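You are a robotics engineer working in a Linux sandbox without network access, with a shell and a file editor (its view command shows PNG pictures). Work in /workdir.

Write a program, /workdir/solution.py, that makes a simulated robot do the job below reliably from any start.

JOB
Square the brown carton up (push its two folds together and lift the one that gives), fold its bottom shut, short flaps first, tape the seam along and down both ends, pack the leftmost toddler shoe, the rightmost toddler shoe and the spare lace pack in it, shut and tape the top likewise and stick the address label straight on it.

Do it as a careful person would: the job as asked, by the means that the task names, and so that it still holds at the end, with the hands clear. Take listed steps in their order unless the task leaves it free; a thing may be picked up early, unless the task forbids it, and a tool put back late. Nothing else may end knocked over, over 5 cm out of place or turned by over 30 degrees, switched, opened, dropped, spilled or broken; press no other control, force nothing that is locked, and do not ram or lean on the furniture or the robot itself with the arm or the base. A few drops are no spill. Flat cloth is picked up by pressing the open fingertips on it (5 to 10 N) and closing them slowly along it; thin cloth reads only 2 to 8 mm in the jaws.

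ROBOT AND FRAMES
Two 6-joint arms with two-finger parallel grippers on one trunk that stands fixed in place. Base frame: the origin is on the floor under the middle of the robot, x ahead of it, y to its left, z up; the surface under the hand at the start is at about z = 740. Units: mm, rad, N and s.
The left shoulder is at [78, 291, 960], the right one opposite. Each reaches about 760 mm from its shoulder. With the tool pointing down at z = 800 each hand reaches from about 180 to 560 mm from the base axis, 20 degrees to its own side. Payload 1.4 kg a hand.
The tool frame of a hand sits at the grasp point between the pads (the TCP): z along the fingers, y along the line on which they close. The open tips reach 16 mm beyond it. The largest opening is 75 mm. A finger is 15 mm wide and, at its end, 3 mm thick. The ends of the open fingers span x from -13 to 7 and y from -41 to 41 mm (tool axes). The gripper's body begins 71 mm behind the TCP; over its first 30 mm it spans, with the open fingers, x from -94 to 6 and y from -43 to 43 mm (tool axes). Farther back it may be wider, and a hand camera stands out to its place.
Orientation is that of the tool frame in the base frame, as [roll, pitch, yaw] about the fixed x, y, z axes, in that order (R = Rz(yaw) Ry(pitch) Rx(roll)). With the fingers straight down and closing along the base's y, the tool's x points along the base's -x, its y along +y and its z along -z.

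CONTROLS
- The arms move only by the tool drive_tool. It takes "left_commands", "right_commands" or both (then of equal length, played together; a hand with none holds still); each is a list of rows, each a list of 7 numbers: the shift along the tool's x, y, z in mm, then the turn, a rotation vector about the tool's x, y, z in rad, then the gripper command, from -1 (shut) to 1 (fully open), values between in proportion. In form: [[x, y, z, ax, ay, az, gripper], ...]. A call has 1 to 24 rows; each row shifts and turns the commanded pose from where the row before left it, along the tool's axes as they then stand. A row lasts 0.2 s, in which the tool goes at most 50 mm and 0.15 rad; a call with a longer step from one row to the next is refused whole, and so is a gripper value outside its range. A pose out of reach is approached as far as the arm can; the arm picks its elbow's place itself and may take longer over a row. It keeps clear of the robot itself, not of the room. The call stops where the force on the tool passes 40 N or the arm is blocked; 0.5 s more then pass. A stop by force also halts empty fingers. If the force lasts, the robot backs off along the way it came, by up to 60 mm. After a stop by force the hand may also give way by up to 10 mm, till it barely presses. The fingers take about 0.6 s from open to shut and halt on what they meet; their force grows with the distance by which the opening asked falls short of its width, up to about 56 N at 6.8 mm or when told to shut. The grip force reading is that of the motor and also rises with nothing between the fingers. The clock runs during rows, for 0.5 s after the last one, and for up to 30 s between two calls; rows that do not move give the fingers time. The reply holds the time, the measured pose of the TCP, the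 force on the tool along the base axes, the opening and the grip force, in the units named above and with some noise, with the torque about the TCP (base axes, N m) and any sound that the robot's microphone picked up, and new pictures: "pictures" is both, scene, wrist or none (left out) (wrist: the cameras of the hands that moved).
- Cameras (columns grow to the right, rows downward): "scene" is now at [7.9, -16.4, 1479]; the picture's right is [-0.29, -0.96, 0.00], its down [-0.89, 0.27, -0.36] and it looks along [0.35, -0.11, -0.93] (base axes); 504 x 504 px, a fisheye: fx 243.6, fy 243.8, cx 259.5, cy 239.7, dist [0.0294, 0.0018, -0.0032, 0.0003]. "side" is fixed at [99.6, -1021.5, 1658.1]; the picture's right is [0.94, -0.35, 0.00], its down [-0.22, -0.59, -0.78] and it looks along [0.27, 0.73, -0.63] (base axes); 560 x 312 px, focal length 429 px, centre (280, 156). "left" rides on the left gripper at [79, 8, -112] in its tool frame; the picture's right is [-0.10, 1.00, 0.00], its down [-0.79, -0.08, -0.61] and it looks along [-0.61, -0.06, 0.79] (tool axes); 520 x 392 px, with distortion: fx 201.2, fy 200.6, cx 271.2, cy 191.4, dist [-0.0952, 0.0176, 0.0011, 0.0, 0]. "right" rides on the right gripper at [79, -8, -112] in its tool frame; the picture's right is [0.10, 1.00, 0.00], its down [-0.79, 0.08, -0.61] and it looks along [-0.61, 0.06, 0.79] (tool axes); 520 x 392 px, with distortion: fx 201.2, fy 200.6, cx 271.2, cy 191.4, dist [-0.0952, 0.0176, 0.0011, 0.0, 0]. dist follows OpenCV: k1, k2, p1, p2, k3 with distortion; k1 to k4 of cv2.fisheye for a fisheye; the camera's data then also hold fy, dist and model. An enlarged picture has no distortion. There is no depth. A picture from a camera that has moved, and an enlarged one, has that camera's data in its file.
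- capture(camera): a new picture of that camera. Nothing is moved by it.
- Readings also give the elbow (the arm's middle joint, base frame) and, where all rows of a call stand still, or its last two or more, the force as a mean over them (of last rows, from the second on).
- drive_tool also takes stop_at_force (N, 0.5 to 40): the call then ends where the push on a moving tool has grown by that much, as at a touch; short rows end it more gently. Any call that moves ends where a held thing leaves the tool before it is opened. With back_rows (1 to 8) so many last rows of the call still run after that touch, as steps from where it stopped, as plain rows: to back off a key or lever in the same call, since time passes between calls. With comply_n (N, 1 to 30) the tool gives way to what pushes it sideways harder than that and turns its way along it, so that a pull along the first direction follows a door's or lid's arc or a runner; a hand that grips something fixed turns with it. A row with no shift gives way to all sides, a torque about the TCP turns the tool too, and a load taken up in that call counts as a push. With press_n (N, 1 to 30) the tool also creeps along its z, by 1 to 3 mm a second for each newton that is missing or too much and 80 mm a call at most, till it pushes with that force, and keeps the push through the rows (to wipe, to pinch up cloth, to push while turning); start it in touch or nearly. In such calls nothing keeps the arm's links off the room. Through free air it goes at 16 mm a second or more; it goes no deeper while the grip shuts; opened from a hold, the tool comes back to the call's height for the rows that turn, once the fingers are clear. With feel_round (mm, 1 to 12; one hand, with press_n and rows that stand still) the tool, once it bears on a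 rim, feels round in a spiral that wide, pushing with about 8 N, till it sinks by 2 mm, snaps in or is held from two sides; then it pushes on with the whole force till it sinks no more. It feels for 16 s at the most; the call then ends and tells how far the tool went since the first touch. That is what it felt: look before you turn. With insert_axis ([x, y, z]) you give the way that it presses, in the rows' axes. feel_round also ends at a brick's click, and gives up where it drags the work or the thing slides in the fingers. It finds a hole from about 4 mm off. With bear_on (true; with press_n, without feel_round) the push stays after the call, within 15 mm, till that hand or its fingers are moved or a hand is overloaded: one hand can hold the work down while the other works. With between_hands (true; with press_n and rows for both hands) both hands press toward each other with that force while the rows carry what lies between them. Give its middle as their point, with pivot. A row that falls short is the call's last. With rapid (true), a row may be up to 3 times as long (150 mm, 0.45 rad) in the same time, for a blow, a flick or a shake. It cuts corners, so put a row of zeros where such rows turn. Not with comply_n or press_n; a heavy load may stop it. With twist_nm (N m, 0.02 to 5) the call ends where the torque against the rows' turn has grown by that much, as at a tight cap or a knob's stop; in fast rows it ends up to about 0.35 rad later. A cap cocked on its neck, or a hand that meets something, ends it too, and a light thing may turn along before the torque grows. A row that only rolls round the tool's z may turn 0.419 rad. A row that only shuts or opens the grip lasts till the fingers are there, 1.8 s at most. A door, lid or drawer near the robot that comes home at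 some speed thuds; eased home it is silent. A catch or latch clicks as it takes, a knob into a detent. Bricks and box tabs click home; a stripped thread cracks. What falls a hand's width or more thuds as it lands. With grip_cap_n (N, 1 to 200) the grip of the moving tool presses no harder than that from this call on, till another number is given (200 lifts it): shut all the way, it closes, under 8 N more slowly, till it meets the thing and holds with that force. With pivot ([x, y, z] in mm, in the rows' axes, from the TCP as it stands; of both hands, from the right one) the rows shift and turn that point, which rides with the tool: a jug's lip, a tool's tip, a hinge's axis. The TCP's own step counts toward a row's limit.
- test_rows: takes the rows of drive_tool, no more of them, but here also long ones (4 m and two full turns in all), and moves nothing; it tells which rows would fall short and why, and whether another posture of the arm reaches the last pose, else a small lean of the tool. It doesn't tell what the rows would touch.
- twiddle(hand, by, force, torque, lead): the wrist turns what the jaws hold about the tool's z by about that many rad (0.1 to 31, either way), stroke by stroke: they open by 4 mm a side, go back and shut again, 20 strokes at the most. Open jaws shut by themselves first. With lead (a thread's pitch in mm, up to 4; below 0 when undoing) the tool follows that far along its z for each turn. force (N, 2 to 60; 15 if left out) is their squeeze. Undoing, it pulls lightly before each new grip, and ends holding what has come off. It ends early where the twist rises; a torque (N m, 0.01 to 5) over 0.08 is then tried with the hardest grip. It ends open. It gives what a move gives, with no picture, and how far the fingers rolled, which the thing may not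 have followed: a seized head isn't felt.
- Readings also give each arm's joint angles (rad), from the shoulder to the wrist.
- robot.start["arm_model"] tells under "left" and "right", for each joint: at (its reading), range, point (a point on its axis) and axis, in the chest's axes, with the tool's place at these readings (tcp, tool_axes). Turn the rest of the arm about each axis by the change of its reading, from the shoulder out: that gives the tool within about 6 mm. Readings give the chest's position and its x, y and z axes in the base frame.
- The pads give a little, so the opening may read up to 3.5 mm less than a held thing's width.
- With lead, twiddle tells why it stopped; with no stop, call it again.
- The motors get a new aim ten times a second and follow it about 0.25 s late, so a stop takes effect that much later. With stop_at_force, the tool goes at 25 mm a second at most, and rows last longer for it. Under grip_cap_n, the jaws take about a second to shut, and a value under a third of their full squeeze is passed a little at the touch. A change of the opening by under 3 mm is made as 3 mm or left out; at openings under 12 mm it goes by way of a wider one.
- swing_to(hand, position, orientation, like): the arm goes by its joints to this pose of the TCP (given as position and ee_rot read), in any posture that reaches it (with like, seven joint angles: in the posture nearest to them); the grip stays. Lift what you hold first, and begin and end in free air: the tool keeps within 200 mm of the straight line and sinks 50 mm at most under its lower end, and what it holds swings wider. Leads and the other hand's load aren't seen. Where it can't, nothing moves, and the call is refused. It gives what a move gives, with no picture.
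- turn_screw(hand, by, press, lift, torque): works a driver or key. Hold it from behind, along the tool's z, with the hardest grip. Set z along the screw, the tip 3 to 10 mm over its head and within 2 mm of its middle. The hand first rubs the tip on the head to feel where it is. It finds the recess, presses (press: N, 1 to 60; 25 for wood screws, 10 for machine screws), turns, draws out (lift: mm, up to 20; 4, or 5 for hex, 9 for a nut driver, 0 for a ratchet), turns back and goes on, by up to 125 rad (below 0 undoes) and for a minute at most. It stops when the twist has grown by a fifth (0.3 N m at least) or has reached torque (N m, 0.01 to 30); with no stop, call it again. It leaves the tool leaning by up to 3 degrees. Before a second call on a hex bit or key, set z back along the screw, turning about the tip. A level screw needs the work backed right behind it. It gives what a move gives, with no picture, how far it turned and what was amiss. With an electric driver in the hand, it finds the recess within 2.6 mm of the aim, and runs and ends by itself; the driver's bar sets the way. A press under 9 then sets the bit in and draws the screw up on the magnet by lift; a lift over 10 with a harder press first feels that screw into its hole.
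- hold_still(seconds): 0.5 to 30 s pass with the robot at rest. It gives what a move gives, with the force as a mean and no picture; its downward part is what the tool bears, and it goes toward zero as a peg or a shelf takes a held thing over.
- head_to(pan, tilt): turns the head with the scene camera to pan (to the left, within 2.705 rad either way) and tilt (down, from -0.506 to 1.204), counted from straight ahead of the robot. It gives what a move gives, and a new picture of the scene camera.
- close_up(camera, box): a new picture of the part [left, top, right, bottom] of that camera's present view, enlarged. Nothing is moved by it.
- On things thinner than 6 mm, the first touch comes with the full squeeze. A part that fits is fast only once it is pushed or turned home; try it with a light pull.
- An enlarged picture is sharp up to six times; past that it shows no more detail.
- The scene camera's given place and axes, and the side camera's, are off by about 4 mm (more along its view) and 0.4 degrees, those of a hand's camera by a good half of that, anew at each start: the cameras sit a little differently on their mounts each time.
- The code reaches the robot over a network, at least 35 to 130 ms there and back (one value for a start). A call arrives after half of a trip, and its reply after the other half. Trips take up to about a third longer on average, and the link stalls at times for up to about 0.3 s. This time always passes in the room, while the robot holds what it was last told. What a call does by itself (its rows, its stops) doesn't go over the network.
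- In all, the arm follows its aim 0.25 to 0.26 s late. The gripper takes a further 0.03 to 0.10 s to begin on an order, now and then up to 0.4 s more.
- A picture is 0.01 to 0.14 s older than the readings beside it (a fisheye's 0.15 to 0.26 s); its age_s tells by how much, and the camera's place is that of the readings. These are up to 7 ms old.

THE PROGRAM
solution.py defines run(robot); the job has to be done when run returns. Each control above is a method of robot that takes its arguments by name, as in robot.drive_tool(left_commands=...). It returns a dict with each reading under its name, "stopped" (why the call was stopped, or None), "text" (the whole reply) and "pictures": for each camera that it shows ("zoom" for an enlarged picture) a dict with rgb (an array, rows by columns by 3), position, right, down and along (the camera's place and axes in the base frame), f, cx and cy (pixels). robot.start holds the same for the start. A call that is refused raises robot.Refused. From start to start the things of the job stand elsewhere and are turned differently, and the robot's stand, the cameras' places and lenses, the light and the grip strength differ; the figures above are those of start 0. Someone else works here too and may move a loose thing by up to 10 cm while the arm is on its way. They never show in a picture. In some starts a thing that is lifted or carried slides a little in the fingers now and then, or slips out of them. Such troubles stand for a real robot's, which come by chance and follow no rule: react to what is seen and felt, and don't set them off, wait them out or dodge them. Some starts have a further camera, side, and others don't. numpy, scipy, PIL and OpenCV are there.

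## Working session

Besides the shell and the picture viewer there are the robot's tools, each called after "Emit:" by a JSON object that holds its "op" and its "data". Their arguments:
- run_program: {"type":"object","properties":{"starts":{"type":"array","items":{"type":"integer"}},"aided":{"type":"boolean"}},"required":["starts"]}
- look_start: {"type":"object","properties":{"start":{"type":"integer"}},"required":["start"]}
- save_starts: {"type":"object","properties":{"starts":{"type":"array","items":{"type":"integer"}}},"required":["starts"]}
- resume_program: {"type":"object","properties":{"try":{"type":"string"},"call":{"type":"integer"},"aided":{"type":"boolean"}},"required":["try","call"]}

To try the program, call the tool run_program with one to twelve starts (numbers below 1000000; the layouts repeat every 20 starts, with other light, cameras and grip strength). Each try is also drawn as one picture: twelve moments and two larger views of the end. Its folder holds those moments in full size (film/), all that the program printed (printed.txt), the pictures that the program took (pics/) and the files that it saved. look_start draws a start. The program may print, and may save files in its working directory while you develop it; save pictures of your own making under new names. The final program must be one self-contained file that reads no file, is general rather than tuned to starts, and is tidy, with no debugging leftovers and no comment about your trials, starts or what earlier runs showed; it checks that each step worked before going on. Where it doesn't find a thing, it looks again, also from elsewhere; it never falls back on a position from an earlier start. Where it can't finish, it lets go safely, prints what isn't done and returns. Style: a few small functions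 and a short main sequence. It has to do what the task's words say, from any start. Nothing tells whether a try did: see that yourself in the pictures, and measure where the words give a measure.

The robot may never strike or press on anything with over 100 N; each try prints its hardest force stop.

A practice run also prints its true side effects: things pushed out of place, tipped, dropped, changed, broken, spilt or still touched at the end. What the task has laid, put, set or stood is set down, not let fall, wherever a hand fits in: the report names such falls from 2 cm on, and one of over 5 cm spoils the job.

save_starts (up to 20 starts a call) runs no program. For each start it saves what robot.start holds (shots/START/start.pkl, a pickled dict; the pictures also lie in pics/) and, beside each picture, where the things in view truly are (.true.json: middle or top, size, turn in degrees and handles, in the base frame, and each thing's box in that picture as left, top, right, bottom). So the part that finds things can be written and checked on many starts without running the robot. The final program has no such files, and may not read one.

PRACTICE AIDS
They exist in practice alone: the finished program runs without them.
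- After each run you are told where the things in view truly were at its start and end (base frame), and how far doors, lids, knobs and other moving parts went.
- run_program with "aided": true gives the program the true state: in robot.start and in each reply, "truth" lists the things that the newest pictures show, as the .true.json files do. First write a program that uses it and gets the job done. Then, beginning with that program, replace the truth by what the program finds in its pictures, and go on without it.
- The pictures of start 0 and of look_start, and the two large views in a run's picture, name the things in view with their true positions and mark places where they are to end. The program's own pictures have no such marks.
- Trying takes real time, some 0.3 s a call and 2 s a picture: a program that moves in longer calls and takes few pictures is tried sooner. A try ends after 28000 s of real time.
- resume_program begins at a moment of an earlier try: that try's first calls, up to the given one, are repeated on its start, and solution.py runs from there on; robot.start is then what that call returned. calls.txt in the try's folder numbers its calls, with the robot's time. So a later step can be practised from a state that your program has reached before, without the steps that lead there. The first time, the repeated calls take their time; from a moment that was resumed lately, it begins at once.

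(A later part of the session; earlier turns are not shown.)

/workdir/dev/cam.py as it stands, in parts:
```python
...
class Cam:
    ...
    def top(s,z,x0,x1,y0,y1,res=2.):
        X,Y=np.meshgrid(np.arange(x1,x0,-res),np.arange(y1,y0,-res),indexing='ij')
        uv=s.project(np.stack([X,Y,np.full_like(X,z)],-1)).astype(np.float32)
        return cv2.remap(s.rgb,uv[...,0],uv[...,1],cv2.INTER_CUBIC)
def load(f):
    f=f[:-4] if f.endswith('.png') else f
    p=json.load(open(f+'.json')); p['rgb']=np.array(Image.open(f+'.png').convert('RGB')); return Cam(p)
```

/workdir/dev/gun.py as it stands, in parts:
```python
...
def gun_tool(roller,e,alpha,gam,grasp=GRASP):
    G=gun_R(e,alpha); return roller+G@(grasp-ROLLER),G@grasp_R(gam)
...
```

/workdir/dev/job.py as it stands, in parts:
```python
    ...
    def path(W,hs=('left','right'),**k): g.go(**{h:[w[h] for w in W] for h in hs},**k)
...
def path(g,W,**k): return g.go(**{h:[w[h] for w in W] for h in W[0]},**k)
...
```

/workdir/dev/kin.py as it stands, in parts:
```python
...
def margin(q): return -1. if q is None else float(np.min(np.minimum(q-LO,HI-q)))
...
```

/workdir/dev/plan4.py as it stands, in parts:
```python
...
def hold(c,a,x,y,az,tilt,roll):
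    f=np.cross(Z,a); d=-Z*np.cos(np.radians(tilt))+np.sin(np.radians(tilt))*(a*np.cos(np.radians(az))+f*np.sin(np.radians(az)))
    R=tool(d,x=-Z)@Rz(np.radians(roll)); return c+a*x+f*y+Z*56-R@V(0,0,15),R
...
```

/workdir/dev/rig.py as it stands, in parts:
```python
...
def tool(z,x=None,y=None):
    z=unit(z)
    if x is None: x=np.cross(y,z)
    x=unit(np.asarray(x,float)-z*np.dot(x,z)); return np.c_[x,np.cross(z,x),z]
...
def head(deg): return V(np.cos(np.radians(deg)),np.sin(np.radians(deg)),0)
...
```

Emit:
{"op": "run_program", "data": {"starts": [11,12,13,14,15,16,17,18,19,20], "aided": true}}

```text
start 11: the program ran to its end; ended at 3 s after 6 calls; force stops 0; side effects: none; picture: runs/046_start11/film.png
truly, at the start (base frame, mm): brown carton middle [367.0, -188.0, 742.0], turned -147.0 degrees; toddler shoe middle [616.0, -38.0, 771.0], turned -144.0 degrees; brown carton inside top [343.0, -150.0, 828.0], turned -147.0 degrees; toddler shoe middle [541.0, -87.0, 771.0], turned -150.0 degrees; spare lace pack middle [526.0, 75.0, 754.0], turned -131.0 degrees; address label middle [661.0, -199.0, 815.0], turned -147.0 degrees; brown carton front bottom flap middle [316.0, -109.0, 742.0], turned to 0.0 degrees (shut 90.0, open 0.0); brown carton back bottom flap middle [174.0, -201.0, 752.0], turned to 0.0 degrees (shut 90.0, open 0.0); brown carton left bottom flap middle [348.0, -93.0, 749.0], turned to 0.0 degrees (shut 90.0, open 0.0); brown carton back wall middle [225.0, -280.0, 752.0], turned to 178.0 degrees (shut 90.0, open 0.0); brown carton left wall middle [397.0, -168.0, 749.0], turned to 2.0 degrees (shut 90.0, open 0.0); brown carton front top flap middle [419.0, -266.0, 742.0], turned to 0.0 degrees (shut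 90.0, open 0.0); brown carton left top flap middle [446.0, -244.0, 749.0], turned to 0.0 degrees (shut 90.0, open 0.0); brown carton back top flap middle [276.0, -359.0, 752.0], turned to 0.0 degrees (shut 90.0, open 0.0)
truly, at the end (base frame, mm): brown carton middle [367.0, -188.0, 742.0], turned -147.0 degrees; toddler shoe middle [616.0, -38.0, 771.0], turned -144.0 degrees; brown carton inside top [343.0, -150.0, 828.0], turned -147.0 degrees; toddler shoe middle [541.0, -87.0, 771.0], turned -150.0 degrees; spare lace pack middle [526.0, 75.0, 754.0], turned -131.0 degrees; address label middle [661.0, -199.0, 815.0], turned -147.0 degrees; brown carton back wall middle [225.0, -280.0, 752.0], turned to 178.0 degrees (shut 90.0, open 0.0); brown carton back top flap middle [276.0, -359.0, 752.0], turned to 0.0 degrees (shut 90.0, open 0.0); brown carton back bottom flap middle [174.0, -201.0, 752.0], turned to 0.0 degrees (shut 90.0, open 0.0); brown carton front top flap middle [419.0, -266.0, 742.0], turned to 0.0 degrees (shut 90.0, open 0.0); brown carton left wall middle [397.0, -168.0, 749.0], turned to 2.0 degrees (shut 90.0, open 0.0); brown carton front bottom flap middle [316.0, -109.0, 742.0], turned to 0.0 degrees (shut 90.0, open 0.0); brown carton left top flap middle [446.0, -244.0, 749.0], turned to 0.0 degrees (shut 90.0, open 0.0); brown carton left bottom flap middle [348.0, -93.0, 749.0], turned to 0.0 degrees (shut 90.0, open 0.0); red tape gun middle [84.0, -580.0, 769.0], turned 33.0 degrees
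truly, parts that move: brown carton front bottom flap turns from 90 (shut) to 0 (open) degrees: 0 at the start, 0 to 0 on the way, 0 at the end; brown carton back bottom flap turns from 90 (shut) to 0 (open) degrees: 0 at the start, 0 to 0 on the way, 0 at the end; brown carton left bottom flap turns from 90 (shut) to 0 (open) degrees: 0 at the start, 0 to 0 on the way, 0 at the end; brown carton back wall turns from 90 (shut) to 0 (open) degrees: 178 at the start, 178 to 178 on the way, 178 at the end; brown carton left wall turns from 90 (shut) to 0 (open) degrees: 2 at the start, 2 to 2 on the way, 2 at the end; brown carton front top flap turns from 90 (shut) to 0 (open) degrees: 0 at the start, 0 to 0 on the way, 0 at the end; brown carton left top flap turns from 90 (shut) to 0 (open) degrees: 0 at the start, 0 to 0 on the way, 0 at the end; brown carton back top flap turns from 90 (shut) to 0 (open) degrees: 0 at the start, 0 to 0 on the way, 0 at the end

start 12: the program ran to its end; ended at 3 s after 6 calls; force stops 0; side effects: none; picture: runs/046_start12/film.png
truly, at the start (base frame, mm): toddler shoe middle [754.0, 61.0, 771.0], turned -154.0 degrees; brown carton inside top [477.0, -117.0, 828.0], turned -149.0 degrees; toddler shoe middle [647.0, -16.0, 771.0], turned -147.0 degrees; spare lace pack middle [623.0, 146.0, 754.0], turned -81.0 degrees; address label middle [765.0, -127.0, 815.0], turned -135.0 degrees; brown carton back wall middle [354.0, -243.0, 752.0], turned to 178.0 degrees (shut 90.0, open 0.0); brown carton back bottom flap middle [306.0, -163.0, 752.0], turned to 0.0 degrees (shut 90.0, open 0.0); brown carton right bottom flap middle [278.0, -184.0, 745.0], turned to -0.0 degrees (shut 90.0, open 0.0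); brown carton back top flap middle [403.0, -324.0, 752.0], turned to 0.0 degrees (shut 90.0, open 0.0); brown carton front bottom flap middle [451.0, -75.0, 742.0], turned to 0.0 degrees (shut 90.0, open 0.0); brown carton left wall middle [530.0, -137.0, 749.0], turned to 2.0 degrees (shut 90.0, open 0.0); brown carton left bottom flap middle [483.0, -60.0, 749.0], turned to 0.0 degrees (shut 90.0, open 0.0); brown carton front top flap middle [548.0, -236.0, 742.0], turned to 0.0 degrees (shut 90.0, open 0.0); brown carton left top flap middle [576.0, -214.0, 749.0], turned to 0.0 degrees (shut 90.0, open 0.0); red tape gun middle [231.0, -458.0, 769.0], turned 11.0 degrees; carton leaflet middle [622.0, -501.0, 873.0], turned -150.0 degrees
truly, at the end (base frame, mm): toddler shoe middle [754.0, 61.0, 771.0], turned -154.0 degrees; brown carton inside top [477.0, -117.0, 828.0], turned -149.0 degrees; toddler shoe middle [647.0, -16.0, 771.0], turned -147.0 degrees; spare lace pack middle [623.0, 146.0, 754.0], turned -81.0 degrees; address label middle [765.0, -127.0, 815.0], turned -135.0 degrees; brown carton right wall middle [324.0, -261.0, 745.0], turned to 2.0 degrees (shut 90.0, open 0.0); brown carton back wall middle [354.0, -243.0, 752.0], turned to 178.0 degrees (shut 90.0, open 0.0); brown carton right bottom flap middle [278.0, -184.0, 745.0], turned to -0.0 degrees (shut 90.0, open 0.0); red tape gun middle [231.0, -458.0, 769.0], turned 11.0 degrees; brown carton back bottom flap middle [306.0, -163.0, 752.0], turned to 0.0 degrees (shut 90.0, open 0.0); brown carton right top flap middle [371.0, -338.0, 745.0], turned to -0.0 degrees (shut 90.0, open 0.0); brown carton back top flap middle [403.0, -324.0, 752.0], turned to 0.0 degrees (shut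 90.0, open 0.0); brown carton front bottom flap middle [451.0, -75.0, 742.0], turned to 0.0 degrees (shut 90.0, open 0.0); brown carton front top flap middle [548.0, -236.0, 742.0], turned to 0.0 degrees (shut 90.0, open 0.0); brown carton left wall middle [530.0, -137.0, 749.0], turned to 2.0 degrees (shut 90.0, open 0.0); brown carton left bottom flap middle [483.0, -60.0, 749.0], turned to 0.0 degrees (shut 90.0, open 0.0)
truly, parts that move: brown carton back wall turns from 90 (shut) to 0 (open) degrees: 178 at the start, 178 to 178 on the way, 178 at the end; brown carton back bottom flap turns from 90 (shut) to 0 (open) degrees: 0 at the start, 0 to 0 on the way, 0 at the end; brown carton right bottom flap turns from 90 (shut) to 0 (open) degrees: -0 at the start, -0 to -0 on the way, -0 at the end; brown carton back top flap turns from 90 (shut) to 0 (open) degrees: 0 at the start, 0 to 0 on the way, 0 at the end; brown carton front bottom flap turns from 90 (shut) to 0 (open) degrees: 0 at the start, 0 to 0 on the way, 0 at the end; brown carton left wall turns from 90 (shut) to 0 (open) degrees: 2 at the start, 2 to 2 on the way, 2 at the end; brown carton left bottom flap turns from 90 (shut) to 0 (open) degrees: 0 at the start, 0 to 0 on the way, 0 at the end; brown carton front top flap turns from 90 (shut) to 0 (open) degrees: 0 at the start, 0 to 0 on the way, 0 at the end

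start 13: the program ran to its end; ended at 4 s after 6 calls; force stops 0; side effects: none; picture: runs/046_start13/film.png
truly, at the start (base frame, mm): brown carton middle [396.0, 23.0, 742.0], turned -75.0 degrees; toddler shoe middle [363.0, 347.0, 771.0], turned -113.0 degrees; brown carton inside top [353.0, 11.0, 828.0], turned -75.0 degrees; toddler shoe middle [344.0, 223.0, 771.0], turned -93.0 degrees; spare lace pack middle [221.0, 252.0, 754.0], turned 59.0 degrees; address label middle [562.0, 134.0, 815.0], turned -97.0 degrees; brown carton left bottom flap middle [300.0, 33.0, 749.0], turned to 0.0 degrees (shut 90.0, open 0.0); brown carton front bottom flap middle [305.0, -2.0, 742.0], turned to 0.0 degrees (shut 90.0, open 0.0); brown carton left wall middle [387.0, 57.0, 749.0], turned to 2.0 degrees (shut 90.0, open 0.0); brown carton back bottom flap middle [349.0, -166.0, 752.0], turned to 0.0 degrees (shut 90.0, open 0.0); brown carton back wall middle [440.0, -142.0, 752.0], turned to 178.0 degrees (shut 90.0, open 0.0); brown carton left top flap middle [474.0, 80.0, 749.0], turned to 0.0 degrees (shut 90.0, open 0.0); brown carton front top flap middle [487.0, 47.0, 742.0], turned to 0.0 degrees (shut 90.0, open 0.0); brown carton back top flap middle [530.0, -118.0, 752.0], turned to 0.0 degrees (shut 90.0, open 0.0); label feeder middle [588.0, 131.0, 777.0], turned -97.0 degrees
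truly, at the end (base frame, mm): brown carton middle [396.0, 23.0, 742.0], turned -75.0 degrees; toddler shoe middle [363.0, 347.0, 771.0], turned -113.0 degrees; brown carton inside top [353.0, 11.0, 828.0], turned -75.0 degrees; toddler shoe middle [344.0, 223.0, 771.0], turned -93.0 degrees; spare lace pack middle [221.0, 252.0, 754.0], turned 59.0 degrees; address label middle [562.0, 134.0, 815.0], turned -97.0 degrees; brown carton back bottom flap middle [349.0, -166.0, 752.0], turned to 0.0 degrees (shut 90.0, open 0.0); brown carton back wall middle [440.0, -142.0, 752.0], turned to 178.0 degrees (shut 90.0, open 0.0); red tape gun middle [488.0, -441.0, 769.0], turned 75.0 degrees; brown carton left bottom flap middle [300.0, 33.0, 749.0], turned to 0.0 degrees (shut 90.0, open 0.0); brown carton left wall middle [387.0, 57.0, 749.0], turned to 2.0 degrees (shut 90.0, open 0.0); brown carton front bottom flap middle [305.0, -2.0, 742.0], turned to 0.0 degrees (shut 90.0, open 0.0); brown carton left top flap middle [474.0, 80.0, 749.0], turned to 0.0 degrees (shut 90.0, open 0.0); brown carton back top flap middle [530.0, -118.0, 752.0], turned to 0.0 degrees (shut 90.0, open 0.0)
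truly, parts that move: brown carton left bottom flap turns from 90 (shut) to 0 (open) degrees: 0 at the start, 0 to 0 on the way, 0 at the end; brown carton front bottom flap turns from 90 (shut) to 0 (open) degrees: 0 at the start, 0 to 0 on the way, 0 at the end; brown carton left wall turns from 90 (shut) to 0 (open) degrees: 2 at the start, 2 to 2 on the way, 2 at the end; brown carton back bottom flap turns from 90 (shut) to 0 (open) degrees: 0 at the start, 0 to 0 on the way, 0 at the end; brown carton back wall turns from 90 (shut) to 0 (open) degrees: 178 at the start, 178 to 178 on the way, 178 at the end; brown carton left top flap turns from 90 (shut) to 0 (open) degrees: 0 at the start, 0 to 0 on the way, 0 at the end; brown carton front top flap turns from 90 (shut) to 0 (open) degrees: 0 at the start, 0 to 0 on the way, 0 at the end; brown carton back top flap turns from 90 (shut) to 0 (open) degrees: 0 at the start, 0 to 0 on the way, 0 at the end

start 14: the program ran to its end; ended at 4 s after 6 calls; force stops 0; side effects: none; picture: runs/046_start14/film.png
truly, at the start (base frame, mm): toddler shoe middle [419.0, 314.0, 771.0], turned -83.0 degrees; brown carton inside top [351.0, -20.0, 828.0], turned -96.0 degrees; toddler shoe middle [484.0, 159.0, 771.0], turned -104.0 degrees; spare lace pack middle [309.0, 202.0, 754.0], turned -87.0 degrees; address label middle [638.0, 111.0, 815.0], turned -89.0 degrees; brown carton front bottom flap middle [302.0, -15.0, 742.0], turned to 0.0 degrees (shut 90.0, open 0.0); brown carton left bottom flap middle [309.0, 19.0, 749.0], turned to 0.0 degrees (shut 90.0, open 0.0); brown carton back bottom flap middle [284.0, -184.0, 752.0], turned to 0.0 degrees (shut 90.0, open 0.0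); brown carton left wall middle [399.0, 10.0, 749.0], turned to 2.0 degrees (shut 90.0, open 0.0); brown carton back wall middle [377.0, -194.0, 752.0], turned to 178.0 degrees (shut 90.0, open 0.0); brown carton left top flap middle [488.0, 0.0, 749.0], turned to 0.0 degrees (shut 90.0, open 0.0); brown carton front top flap middle [488.0, -35.0, 742.0], turned to 0.0 degrees (shut 90.0, open 0.0); brown carton back top flap middle [470.0, -204.0, 752.0], turned to 0.0 degrees (shut 90.0, open 0.0)
truly, at the end (base frame, mm): toddler shoe middle [419.0, 314.0, 771.0], turned -83.0 degrees; brown carton inside top [351.0, -20.0, 828.0], turned -96.0 degrees; toddler shoe middle [484.0, 159.0, 771.0], turned -104.0 degrees; spare lace pack middle [309.0, 202.0, 754.0], turned -87.0 degrees; address label middle [638.0, 111.0, 815.0], turned -89.0 degrees; brown carton back bottom flap middle [284.0, -184.0, 752.0], turned to 0.0 degrees (shut 90.0, open 0.0); brown carton back wall middle [377.0, -194.0, 752.0], turned to 178.0 degrees (shut 90.0, open 0.0); brown carton back top flap middle [470.0, -204.0, 752.0], turned to 0.0 degrees (shut 90.0, open 0.0); red tape gun middle [483.0, -478.0, 769.0], turned 83.0 degrees; brown carton left bottom flap middle [309.0, 19.0, 749.0], turned to 0.0 degrees (shut 90.0, open 0.0); brown carton front bottom flap middle [302.0, -15.0, 742.0], turned to 0.0 degrees (shut 90.0, open 0.0); brown carton left wall middle [399.0, 10.0, 749.0], turned to 2.0 degrees (shut 90.0, open 0.0)
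truly, parts that move: brown carton front bottom flap turns from 90 (shut) to 0 (open) degrees: 0 at the start, 0 to 0 on the way, 0 at the end; brown carton left bottom flap turns from 90 (shut) to 0 (open) degrees: 0 at the start, 0 to 0 on the way, 0 at the end; brown carton back bottom flap turns from 90 (shut) to 0 (open) degrees: 0 at the start, 0 to 0 on the way, 0 at the end; brown carton left wall turns from 90 (shut) to 0 (open) degrees: 2 at the start, 2 to 2 on the way, 2 at the end; brown carton back wall turns from 90 (shut) to 0 (open) degrees: 178 at the start, 178 to 178 on the way, 178 at the end; brown carton left top flap turns from 90 (shut) to 0 (open) degrees: 0 at the start, 0 to 0 on the way, 0 at the end; brown carton front top flap turns from 90 (shut) to 0 (open) degrees: 0 at the start, 0 to 0 on the way, 0 at the end; brown carton back top flap turns from 90 (shut) to 0 (open) degrees: 0 at the start, 0 to 0 on the way, 0 at the end

start 15: the program ran to its end; ended at 4 s after 6 calls; force stops 0; side effects: none; picture: runs/046_start15/film.png
truly, at the start (base frame, mm): brown carton middle [366.0, -46.0, 742.0], turned -110.0 degrees; toddler shoe middle [592.0, 221.0, 771.0], turned -146.0 degrees; brown carton inside top [324.0, -31.0, 828.0], turned -110.0 degrees; toddler shoe middle [578.0, 85.0, 771.0], turned -137.0 degrees; spare lace pack middle [460.0, 154.0, 754.0], turned -67.0 degrees; address label middle [691.0, -72.0, 815.0], turned -101.0 degrees; brown carton front bottom flap middle [278.0, -14.0, 742.0], turned to 0.0 degrees (shut 90.0, open 0.0); brown carton left bottom flap middle [294.0, 18.0, 749.0], turned to 0.0 degrees (shut 90.0, open 0.0); brown carton back bottom flap middle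 [220.0, -174.0, 752.0], turned to 0.0 degrees (shut 90.0, open 0.0); brown carton left wall middle [378.0, -13.0, 749.0], turned to 2.0 degrees (shut 90.0, open 0.0); brown carton back wall middle [308.0, -206.0, 752.0], turned to 178.0 degrees (shut 90.0, open 0.0); brown carton front top flap middle [454.0, -78.0, 742.0], turned to 0.0 degrees (shut 90.0, open 0.0); brown carton left top flap middle [463.0, -44.0, 749.0], turned to 0.0 degrees (shut 90.0, open 0.0); brown carton back top flap middle [396.0, -238.0, 752.0], turned to 0.0 degrees (shut 90.0, open 0.0)
truly, at the end (base frame, mm): brown carton middle [366.0, -46.0, 742.0], turned -110.0 degrees; toddler shoe middle [592.0, 221.0, 771.0], turned -146.0 degrees; brown carton inside top [324.0, -31.0, 828.0], turned -110.0 degrees; toddler shoe middle [578.0, 85.0, 771.0], turned -137.0 degrees; spare lace pack middle [460.0, 154.0, 754.0], turned -67.0 degrees; address label middle [691.0, -72.0, 815.0], turned -101.0 degrees; brown carton back wall middle [308.0, -206.0, 752.0], turned to 178.0 degrees (shut 90.0, open 0.0); brown carton back bottom flap middle [220.0, -174.0, 752.0], turned to 0.0 degrees (shut 90.0, open 0.0); brown carton back top flap middle [396.0, -238.0, 752.0], turned to 0.0 degrees (shut 90.0, open 0.0); red tape gun middle [303.0, -511.0, 769.0], turned 50.0 degrees; brown carton left bottom flap middle [294.0, 18.0, 749.0], turned to 0.0 degrees (shut 90.0, open 0.0); brown carton front bottom flap middle [278.0, -14.0, 742.0], turned to 0.0 degrees (shut 90.0, open 0.0); brown carton left wall middle [378.0, -13.0, 749.0], turned to 2.0 degrees (shut 90.0, open 0.0); brown carton front top flap middle [454.0, -78.0, 742.0], turned to 0.0 degrees (shut 90.0, open 0.0); brown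 carton left top flap middle [463.0, -44.0, 749.0], turned to 0.0 degrees (shut 90.0, open 0.0)
truly, parts that move: brown carton front bottom flap turns from 90 (shut) to 0 (open) degrees: 0 at the start, 0 to 0 on the way, 0 at the end; brown carton left bottom flap turns from 90 (shut) to 0 (open) degrees: 0 at the start, 0 to 0 on the way, 0 at the end; brown carton back bottom flap turns from 90 (shut) to 0 (open) degrees: 0 at the start, 0 to 0 on the way, 0 at the end; brown carton left wall turns from 90 (shut) to 0 (open) degrees: 2 at the start, 2 to 2 on the way, 2 at the end; brown carton back wall turns from 90 (shut) to 0 (open) degrees: 178 at the start, 178 to 178 on the way, 178 at the end; brown carton front top flap turns from 90 (shut) to 0 (open) degrees: 0 at the start, 0 to 0 on the way, 0 at the end; brown carton left top flap turns from 90 (shut) to 0 (open) degrees: 0 at the start, 0 to 0 on the way, 0 at the end; brown carton back top flap turns from 90 (shut) to 0 (open) degrees: 0 at the start, 0 to 0 on the way, 0 at the end

start 16: the program ran to its end; ended at 3 s after 6 calls; force stops 0; side effects: none; picture: runs/046_start16/film.png
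truly, at the start (base frame, mm): toddler shoe middle [535.0, 156.0, 771.0], turned -134.0 degrees; brown carton inside top [360.0, -90.0, 828.0], turned -109.0 degrees; toddler shoe middle [468.0, 67.0, 771.0], turned -128.0 degrees; spare lace pack middle [369.0, 140.0, 754.0], turned 39.0 degrees; address label middle [669.0, -21.0, 815.0], turned -131.0 degrees; brown carton back bottom flap middle [258.0, -235.0, 752.0], turned to 0.0 degrees (shut 90.0, open 0.0); brown carton back wall middle [347.0, -265.0, 752.0], turned to 178.0 degrees (shut 90.0, open 0.0); brown carton front bottom flap middle [313.0, -74.0, 742.0], turned to 0.0 degrees (shut 90.0, open 0.0); brown carton left bottom flap middle [328.0, -42.0, 749.0], turned to 0.0 degrees (shut 90.0, open 0.0); brown carton left wall middle [413.0, -71.0, 749.0], turned to 2.0 degrees (shut 90.0, open 0.0); brown carton back top flap middle [436.0, -295.0, 752.0], turned to 0.0 degrees (shut 90.0, open 0.0); brown carton front top flap middle [491.0, -134.0, 742.0], turned to 0.0 degrees (shut 90.0, open 0.0); brown carton left top flap middle [498.0, -100.0, 749.0], turned to 0.0 degrees (shut 90.0, open 0.0); carton leaflet middle [621.0, -360.0, 873.0], turned -130.0 degrees; red tape gun middle [196.0, -548.0, 769.0], turned 38.0 degrees
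truly, at the end (base frame, mm): toddler shoe middle [535.0, 156.0, 771.0], turned -134.0 degrees; brown carton inside top [360.0, -90.0, 828.0], turned -109.0 degrees; toddler shoe middle [468.0, 67.0, 771.0], turned -128.0 degrees; spare lace pack middle [369.0, 140.0, 754.0], turned 39.0 degrees; address label middle [669.0, -21.0, 815.0], turned -131.0 degrees; brown carton back bottom flap middle [258.0, -235.0, 752.0], turned to 0.0 degrees (shut 90.0, open 0.0); brown carton back wall middle [347.0, -265.0, 752.0], turned to 178.0 degrees (shut 90.0, open 0.0); brown carton back top flap middle [436.0, -295.0, 752.0], turned to 0.0 degrees (shut 90.0, open 0.0); red tape gun middle [196.0, -548.0, 769.0], turned 38.0 degrees; brown carton front bottom flap middle [313.0, -74.0, 742.0], turned to 0.0 degrees (shut 90.0, open 0.0); brown carton left bottom flap middle [328.0, -42.0, 749.0], turned to 0.0 degrees (shut 90.0, open 0.0); brown carton left wall middle [413.0, -71.0, 749.0], turned to 2.0 degrees (shut 90.0, open 0.0); brown carton front top flap middle [491.0, -134.0, 742.0], turned to 0.0 degrees (shut 90.0, open 0.0); brown carton left top flap middle [498.0, -100.0, 749.0], turned to 0.0 degrees (shut 90.0, open 0.0); carton leaflet middle [621.0, -360.0, 873.0], turned -130.0 degrees
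truly, parts that move: brown carton back bottom flap turns from 90 (shut) to 0 (open) degrees: 0 at the start, 0 to 0 on the way, 0 at the end; brown carton back wall turns from 90 (shut) to 0 (open) degrees: 178 at the start, 178 to 178 on the way, 178 at the end; brown carton front bottom flap turns from 90 (shut) to 0 (open) degrees: 0 at the start, 0 to 0 on the way, 0 at the end; brown carton left bottom flap turns from 90 (shut) to 0 (open) degrees: 0 at the start, 0 to 0 on the way, 0 at the end; brown carton left wall turns from 90 (shut) to 0 (open) degrees: 2 at the start, 2 to 2 on the way, 2 at the end; brown carton back top flap turns from 90 (shut) to 0 (open) degrees: 0 at the start, 0 to 0 on the way, 0 at the end; brown carton front top flap turns from 90 (shut) to 0 (open) degrees: 0 at the start, 0 to 0 on the way, 0 at the end; brown carton left top flap turns from 90 (shut) to 0 (open) degrees: 0 at the start, 0 to 0 on the way, 0 at the end

start 17: the program ran to its end; ended at 4 s after 6 calls; force stops 0; side effects: none; picture: runs/046_start17/film.png
truly, at the start (base frame, mm): toddler shoe middle [548.0, 229.0, 771.0], turned -100.0 degrees; brown carton inside top [427.0, -40.0, 828.0], turned -103.0 degrees; toddler shoe middle [527.0, 142.0, 771.0], turned -106.0 degrees; spare lace pack middle [382.0, 179.0, 754.0], turned -106.0 degrees; address label middle [692.0, 143.0, 815.0], turned -103.0 degrees; brown carton back bottom flap middle [340.0, -194.0, 752.0], turned to 0.0 degrees (shut 90.0, open 0.0); brown carton front bottom flap middle [379.0, -28.0, 742.0], turned to 0.0 degrees (shut 90.0, open 0.0); brown carton right bottom flap middle [335.0, -229.0, 745.0], turned to -0.0 degrees (shut 90.0, open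 0.0); brown carton left bottom flap middle [391.0, 5.0, 749.0], turned to 0.0 degrees (shut 90.0, open 0.0); brown carton back wall middle [431.0, -216.0, 752.0], turned to 178.0 degrees (shut 90.0, open 0.0); brown carton right wall middle [423.0, -250.0, 745.0], turned to 2.0 degrees (shut 90.0, open 0.0); brown carton left wall middle [479.0, -16.0, 749.0], turned to 2.0 degrees (shut 90.0, open 0.0); brown carton back top flap middle [522.0, -237.0, 752.0], turned to 0.0 degrees (shut 90.0, open 0.0); brown carton front top flap middle [562.0, -72.0, 742.0], turned to 0.0 degrees (shut 90.0, open 0.0); brown carton left top flap middle [566.0, -37.0, 749.0], turned to 0.0 degrees (shut 90.0, open 0.0)
truly, at the end (base frame, mm): toddler shoe middle [548.0, 229.0, 771.0], turned -100.0 degrees; brown carton inside top [427.0, -40.0, 828.0], turned -103.0 degrees; toddler shoe middle [527.0, 142.0, 771.0], turned -106.0 degrees; spare lace pack middle [382.0, 179.0, 754.0], turned -106.0 degrees; address label middle [692.0, 143.0, 815.0], turned -103.0 degrees; brown carton right bottom flap middle [335.0, -229.0, 745.0], turned to -0.0 degrees (shut 90.0, open 0.0); brown carton back bottom flap middle [340.0, -194.0, 752.0], turned to 0.0 degrees (shut 90.0, open 0.0); brown carton right wall middle [423.0, -250.0, 745.0], turned to 2.0 degrees (shut 90.0, open 0.0); brown carton back wall middle [431.0, -216.0, 752.0], turned to 178.0 degrees (shut 90.0, open 0.0); brown carton back top flap middle [522.0, -237.0, 752.0], turned to 0.0 degrees (shut 90.0, open 0.0); brown carton front bottom flap middle [379.0, -28.0, 742.0], turned to 0.0 degrees (shut 90.0, open 0.0); brown carton left bottom flap middle [391.0, 5.0, 749.0], turned to 0.0 degrees (shut 90.0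, open 0.0)
truly, parts that move: brown carton back bottom flap turns from 90 (shut) to 0 (open) degrees: 0 at the start, 0 to 0 on the way, 0 at the end; brown carton front bottom flap turns from 90 (shut) to 0 (open) degrees: 0 at the start, 0 to 0 on the way, 0 at the end; brown carton right bottom flap turns from 90 (shut) to 0 (open) degrees: -0 at the start, -0 to -0 on the way, -0 at the end; brown carton left bottom flap turns from 90 (shut) to 0 (open) degrees: 0 at the start, 0 to 0 on the way, 0 at the end; brown carton back wall turns from 90 (shut) to 0 (open) degrees: 178 at the start, 178 to 178 on the way, 178 at the end; brown carton right wall turns from 90 (shut) to 0 (open) degrees: 2 at the start, 2 to 2 on the way, 2 at the end; brown carton left wall turns from 90 (shut) to 0 (open) degrees: 2 at the start, 2 to 2 on the way, 2 at the end; brown carton back top flap turns from 90 (shut) to 0 (open) degrees: 0 at the start, 0 to 0 on the way, 0 at the end

start 18: the program ran to its end; ended at 4 s after 6 calls; force stops 0; side effects: none; picture: runs/046_start18/film.png
truly, at the start (base frame, mm): brown carton middle [369.0, 12.0, 742.0], turned -80.0 degrees; toddler shoe middle [492.0, 310.0, 771.0], turned -106.0 degrees; brown carton inside top [325.0, 4.0, 828.0], turned -80.0 degrees; toddler shoe middle [450.0, 218.0, 771.0], turned -104.0 degrees; spare lace pack middle [360.0, 388.0, 754.0], turned -94.0 degrees; address label middle [642.0, 225.0, 815.0], turned -120.0 degrees; brown carton front bottom flap middle [276.0, -4.0, 742.0], turned to 0.0 degrees (shut 90.0, open 0.0); brown carton left bottom flap middle [274.0, 31.0, 749.0], turned to 0.0 degrees (shut 90.0, open 0.0); brown carton back bottom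 flap middle [305.0, -172.0, 752.0], turned to 0.0 degrees (shut 90.0, open 0.0); brown carton left wall middle [363.0, 46.0, 749.0], turned to 2.0 degrees (shut 90.0, open 0.0); brown carton back wall middle [397.0, -156.0, 752.0], turned to 178.0 degrees (shut 90.0, open 0.0); brown carton left top flap middle [452.0, 61.0, 749.0], turned to 0.0 degrees (shut 90.0, open 0.0); brown carton front top flap middle [461.0, 27.0, 742.0], turned to 0.0 degrees (shut 90.0, open 0.0); brown carton back top flap middle [490.0, -140.0, 752.0], turned to 0.0 degrees (shut 90.0, open 0.0); label feeder middle [665.0, 212.0, 777.0], turned -120.0 degrees
truly, at the end (base frame, mm): brown carton middle [369.0, 12.0, 742.0], turned -80.0 degrees; toddler shoe middle [492.0, 310.0, 771.0], turned -106.0 degrees; brown carton inside top [325.0, 4.0, 828.0], turned -80.0 degrees; toddler shoe middle [450.0, 218.0, 771.0], turned -104.0 degrees; spare lace pack middle [360.0, 388.0, 754.0], turned -94.0 degrees; address label middle [642.0, 225.0, 815.0], turned -120.0 degrees; brown carton back bottom flap middle [305.0, -172.0, 752.0], turned to 0.0 degrees (shut 90.0, open 0.0); brown carton back wall middle [397.0, -156.0, 752.0], turned to 178.0 degrees (shut 90.0, open 0.0); red tape gun middle [500.0, -429.0, 769.0], turned 108.0 degrees; brown carton left bottom flap middle [274.0, 31.0, 749.0], turned to 0.0 degrees (shut 90.0, open 0.0); brown carton left wall middle [363.0, 46.0, 749.0], turned to 2.0 degrees (shut 90.0, open 0.0); brown carton back top flap middle [490.0, -140.0, 752.0], turned to 0.0 degrees (shut 90.0, open 0.0); brown carton front bottom flap middle [276.0, -4.0, 742.0], turned to 0.0 degrees (shut 90.0, open 0.0); brown carton left top flap middle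 [452.0, 61.0, 749.0], turned to 0.0 degrees (shut 90.0, open 0.0)
truly, parts that move: brown carton front bottom flap turns from 90 (shut) to 0 (open) degrees: 0 at the start, 0 to 0 on the way, 0 at the end; brown carton left bottom flap turns from 90 (shut) to 0 (open) degrees: 0 at the start, 0 to 0 on the way, 0 at the end; brown carton back bottom flap turns from 90 (shut) to 0 (open) degrees: 0 at the start, 0 to 0 on the way, 0 at the end; brown carton left wall turns from 90 (shut) to 0 (open) degrees: 2 at the start, 2 to 2 on the way, 2 at the end; brown carton back wall turns from 90 (shut) to 0 (open) degrees: 178 at the start, 178 to 178 on the way, 178 at the end; brown carton left top flap turns from 90 (shut) to 0 (open) degrees: 0 at the start, 0 to 0 on the way, 0 at the end; brown carton front top flap turns from 90 (shut) to 0 (open) degrees: 0 at the start, 0 to 0 on the way, 0 at the end; brown carton back top flap turns from 90 (shut) to 0 (open) degrees: 0 at the start, 0 to 0 on the way, 0 at the end

start 19: the program ran to its end; ended at 3 s after 6 calls; force stops 0; side effects: none; picture: runs/046_start19/film.png
truly, at the start (base frame, mm): toddler shoe middle [498.0, 277.0, 771.0], turned -106.0 degrees; brown carton inside top [439.0, -31.0, 828.0], turned -120.0 degrees; toddler shoe middle [561.0, 121.0, 771.0], turned -113.0 degrees; spare lace pack middle [371.0, 143.0, 754.0], turned -107.0 degrees; address label middle [729.0, 63.0, 815.0], turned -98.0 degrees; brown carton back bottom flap middle [313.0, -154.0, 752.0], turned to 0.0 degrees (shut 90.0, open 0.0); brown carton right bottom flap middle [299.0, -187.0, 745.0], turned to -0.0 degrees (shut 90.0, open 0.0); brown carton back wall middle [394.0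, -201.0, 752.0], turned to 178.0 degrees (shut 90.0, open 0.0); brown carton right wall middle [377.0, -232.0, 745.0], turned to 2.0 degrees (shut 90.0, open 0.0); brown carton front bottom flap middle [397.0, -7.0, 742.0], turned to 0.0 degrees (shut 90.0, open 0.0); brown carton left bottom flap middle [417.0, 22.0, 749.0], turned to 0.0 degrees (shut 90.0, open 0.0); brown carton back top flap middle [476.0, -247.0, 752.0], turned to 0.0 degrees (shut 90.0, open 0.0); brown carton left wall middle [496.0, -23.0, 749.0], turned to 2.0 degrees (shut 90.0, open 0.0); brown carton right top flap middle [455.0, -276.0, 745.0], turned to -0.0 degrees (shut 90.0, open 0.0); brown carton front top flap middle [560.0, -100.0, 742.0], turned to 0.0 degrees (shut 90.0, open 0.0); brown carton left top flap middle [574.0, -67.0, 749.0], turned to 0.0 degrees (shut 90.0, open 0.0)
truly, at the end (base frame, mm): toddler shoe middle [498.0, 277.0, 771.0], turned -106.0 degrees; brown carton inside top [439.0, -31.0, 828.0], turned -120.0 degrees; toddler shoe middle [561.0, 121.0, 771.0], turned -113.0 degrees; spare lace pack middle [371.0, 143.0, 754.0], turned -107.0 degrees; address label middle [729.0, 63.0, 815.0], turned -98.0 degrees; brown carton right bottom flap middle [299.0, -187.0, 745.0], turned to -0.0 degrees (shut 90.0, open 0.0); brown carton back bottom flap middle [313.0, -154.0, 752.0], turned to 0.0 degrees (shut 90.0, open 0.0); brown carton right wall middle [377.0, -232.0, 745.0], turned to 2.0 degrees (shut 90.0, open 0.0); brown carton back wall middle [394.0, -201.0, 752.0], turned to 178.0 degrees (shut 90.0, open 0.0); brown carton right top flap middle [455.0, -276.0, 745.0], turned to -0.0 degrees (shut 90.0, open 0.0); red tape gun middle [417.0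, -491.0, 769.0], turned 63.0 degrees; brown carton back top flap middle [476.0, -247.0, 752.0], turned to 0.0 degrees (shut 90.0, open 0.0); brown carton left bottom flap middle [417.0, 22.0, 749.0], turned to 0.0 degrees (shut 90.0, open 0.0); brown carton front bottom flap middle [397.0, -7.0, 742.0], turned to 0.0 degrees (shut 90.0, open 0.0)
truly, parts that move: brown carton back bottom flap turns from 90 (shut) to 0 (open) degrees: 0 at the start, 0 to 0 on the way, 0 at the end; brown carton right bottom flap turns from 90 (shut) to 0 (open) degrees: -0 at the start, -0 to -0 on the way, -0 at the end; brown carton back wall turns from 90 (shut) to 0 (open) degrees: 178 at the start, 178 to 178 on the way, 178 at the end; brown carton right wall turns from 90 (shut) to 0 (open) degrees: 2 at the start, 2 to 2 on the way, 2 at the end; brown carton front bottom flap turns from 90 (shut) to 0 (open) degrees: 0 at the start, 0 to 0 on the way, 0 at the end; brown carton left bottom flap turns from 90 (shut) to 0 (open) degrees: 0 at the start, 0 to 0 on the way, 0 at the end; brown carton back top flap turns from 90 (shut) to 0 (open) degrees: 0 at the start, 0 to 0 on the way, 0 at the end; brown carton left wall turns from 90 (shut) to 0 (open) degrees: 2 at the start, 2 to 2 on the way, 2 at the end

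start 20: the program ran to its end; ended at 3 s after 6 calls; force stops 0; side effects: none; picture: runs/046_start20/film.png
truly, at the start (base frame, mm): toddler shoe middle [511.0, 138.0, 771.0], turned -123.0 degrees; brown carton inside top [297.0, -66.0, 828.0], turned -126.0 degrees; toddler shoe middle [458.0, 65.0, 771.0], turned -129.0 degrees; spare lace pack middle [656.0, 110.0, 754.0], turned -42.0 degrees; address label middle [611.0, 4.0, 815.0], turned -126.0 degrees; brown carton left wall middle [354.0, -64.0, 749.0], turned to 2.0 degrees (shut 90.0, open 0.0); brown carton back wall middle [234.0, -230.0, 752.0], turned to 178.0 degrees (shut 90.0, open 0.0); brown carton front top flap middle [410.0, -147.0, 742.0], turned to 0.0 degrees (shut 90.0, open 0.0); brown carton left top flap middle [427.0, -116.0, 749.0], turned to 0.0 degrees (shut 90.0, open 0.0); brown carton front bottom flap middle [257.0, -37.0, 742.0], turned to 0.0 degrees (shut 90.0, open 0.0); brown carton left bottom flap middle [281.0, -11.0, 749.0], turned to 0.0 degrees (shut 90.0, open 0.0); brown carton back top flap middle [311.0, -285.0, 752.0], turned to 0.0 degrees (shut 90.0, open 0.0); brown carton back bottom flap middle [158.0, -175.0, 752.0], turned to 0.0 degrees (shut 90.0, open 0.0); label feeder middle [633.0, -11.0, 777.0], turned -126.0 degrees; carton leaflet middle [632.0, -411.0, 873.0], turned -126.0 degrees
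truly, at the end (base frame, mm): toddler shoe middle [511.0, 138.0, 771.0], turned -123.0 degrees; brown carton inside top [297.0, -66.0, 828.0], turned -126.0 degrees; toddler shoe middle [458.0, 65.0, 771.0], turned -129.0 degrees; spare lace pack middle [656.0, 110.0, 754.0], turned -42.0 degrees; address label middle [611.0, 4.0, 815.0], turned -126.0 degrees; brown carton back wall middle [234.0, -230.0, 752.0], turned to 178.0 degrees (shut 90.0, open 0.0); brown carton back top flap middle [311.0, -285.0, 752.0], turned to 0.0 degrees (shut 90.0, open 0.0); brown carton back bottom flap middle [158.0, -175.0, 752.0], turned to 0.0 degrees (shut 90.0, open 0.0); red tape gun middle [212.0, -561.0, 769.0], turned 54.0 degrees; brown carton front top flap middle [410.0, -147.0, 742.0], turned to 0.0 degrees (shut 90.0, open 0.0); brown carton left wall middle [354.0, -64.0, 749.0], turned to 2.0 degrees (shut 90.0, open 0.0); brown carton left top flap middle [427.0, -116.0, 749.0], turned to 0.0 degrees (shut 90.0, open 0.0); brown carton front bottom flap middle [257.0, -37.0, 742.0], turned to 0.0 degrees (shut 90.0, open 0.0); brown carton left bottom flap middle [281.0, -11.0, 749.0], turned to 0.0 degrees (shut 90.0, open 0.0)
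truly, parts that move: brown carton left wall turns from 90 (shut) to 0 (open) degrees: 2 at the start, 2 to 2 on the way, 2 at the end; brown carton back wall turns from 90 (shut) to 0 (open) degrees: 178 at the start, 178 to 178 on the way, 178 at the end; brown carton front top flap turns from 90 (shut) to 0 (open) degrees: 0 at the start, 0 to 0 on the way, 0 at the end; brown carton left top flap turns from 90 (shut) to 0 (open) degrees: 0 at the start, 0 to 0 on the way, 0 at the end; brown carton front bottom flap turns from 90 (shut) to 0 (open) degrees: 0 at the start, 0 to 0 on the way, 0 at the end; brown carton left bottom flap turns from 90 (shut) to 0 (open) degrees: 0 at the start, 0 to 0 on the way, 0 at the end; brown carton back top flap turns from 90 (shut) to 0 (open) degrees: 0 at the start, 0 to 0 on the way, 0 at the end; brown carton back bottom flap turns from 90 (shut) to 0 (open) degrees: 0 at the start, 0 to 0 on the way, 0 at the end
```

```bash
cd /workdir; mkdir -p looks; for d in runs/045_* runs/046_*; do k=${d##*start}; cp $d/look.pkl looks/$((k%20)).pkl; done
cat > tools/maps.py <<'E'
import sys,pickle; sys.path.insert(0,'/workdir/dev')
import numpy as np,cv2
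from cam import Cam
from PIL import Image
def look(k): return pickle.load(open(f'/workdir/looks/{k}.pkl','rb'))
def truth(k):
    S=look(k); T={}
    for r in S.values():
        for t in r['truth']: T[(t['name'],tuple(t.get('centre',t.get('top',[0]))) if 'shoe' in t['name'] else 0)]=t
    return list(T.values())
if __name__=='__main__':
    res=3.6; x0,x1,y0,y1=-80,880,-760,500; ims=[]
    for k in range(20):
        im=Cam(look(k)['park']['pictures']['scene']).top(742,x0,x1,y0,y1,res).copy(); im=(255*(im/255)**.7).astype('uint8')
        P=lambda p:(int((y1-p[1])/res),int((x1-p[0])/res))
        def rect(c,yaw,s,col):
            a=np.radians(yaw); ex=np.array([np.cos(a),np.sin(a)]); ey=np.array([-ex[1],ex[0]]); c=np.array(c[:2])
            cv2.polylines(im,[np.array([P(c+ex*i*s[0]/2+ey*j*s[1]/2) for i,j in((1,1),(1,-1),(-1,-1),(-1,1))])],True,col)
        for t in truth(k):
            if 'brown' not in t['name']: rect(t['centre'],t['yaw'],t['size'],(0,255,0))
        rect((45,0),0,(230,860),(0,0,255)); rect((355,-160),-55,(247,177),(255,0,0)); rect((400,-200),-35,(247,177),(255,255,0))
        cv2.putText(im,str(k),(4,16),0,.6,(255,0,0),2); ims.append(im)
    Image.fromarray(np.vstack([np.hstack(ims[i:i+5]) for i in range(0,20,5)])).save('v/a.png')
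E
python tools/maps.py
```

```text
(no output)
```

View /workdir/v/a.png

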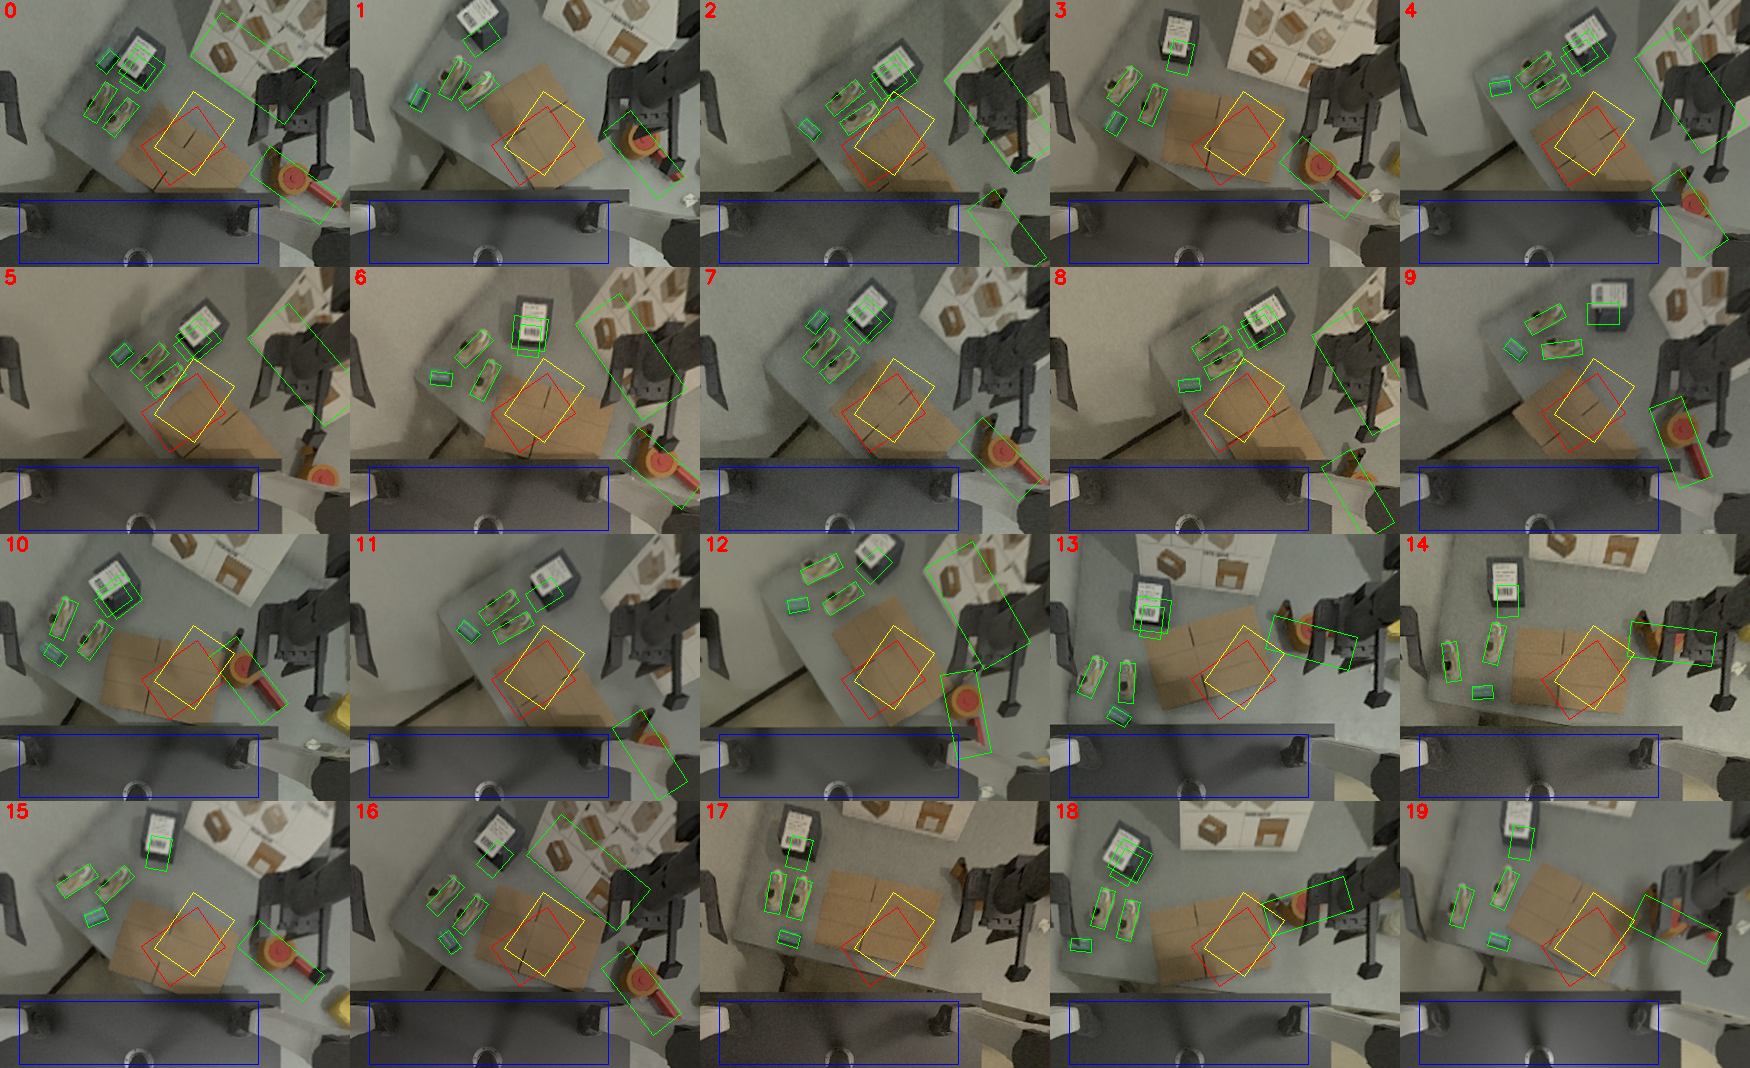

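```bash
cd /workdir; cat > solution.py <<'E'
import sys; sys.path.insert(0,'/workdir/dev')
from plan4 import *
import pickle
def run(robot):
    g=Rig(robot); rs=np.random.RandomState(1); out=[]
    while len(out)<220:
        c=V(rs.uniform(310,470),rs.uniform(-280,-60),rs.choice([876,794])); a=head(rs.uniform(-70,-25)); gam=rs.choice([30,30,15,0])
        L=hold(c,a,rs.uniform(-100,-30),64,rs.uniform(-80,-10),rs.uniform(35,62),rs.uniform(-70,30)); al=rs.uniform(35,65); z=rs.uniform(0,66)
        P=[gun_tool(c+a*x+Z*z,-a,al,gam) for x in np.arange(30,-200,-13)]
        qL=ik('left',*L); qR=[ik('right',*p) for p in P]
        if margin(qL)<.05 or min(map(margin,qR))<.05: continue
        Q={h:[g.q(h)+(q-g.q(h))*t/6 for t in range(1,7)] for h,q in(('left',qL),('right',qR[0]))}
        Q['left']+=[qL]*(len(qR)-1); Q['right']+=qR[1:]; rows={}
        for h in Q:
            p,R=g.aim[h]; rows[h+'_commands']=[]
            for q in Q[h]:
                p2,R2=fk(h,q); rows[h+'_commands'].append([*map(float,R.T@(p2-p)),*map(float,rv(R.T@R2)),-1.]); p,R=p2,R2
        try: r=robot.test_rows(**rows)
        except robot.Refused as e: print(e); continue
        out.append((Q,r['text']))
        if len(out)<4: print(r['text'][:600],list(r))
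    pickle.dump(out,open('probe.pkl','wb'))
E
```

```text
(no output)
```

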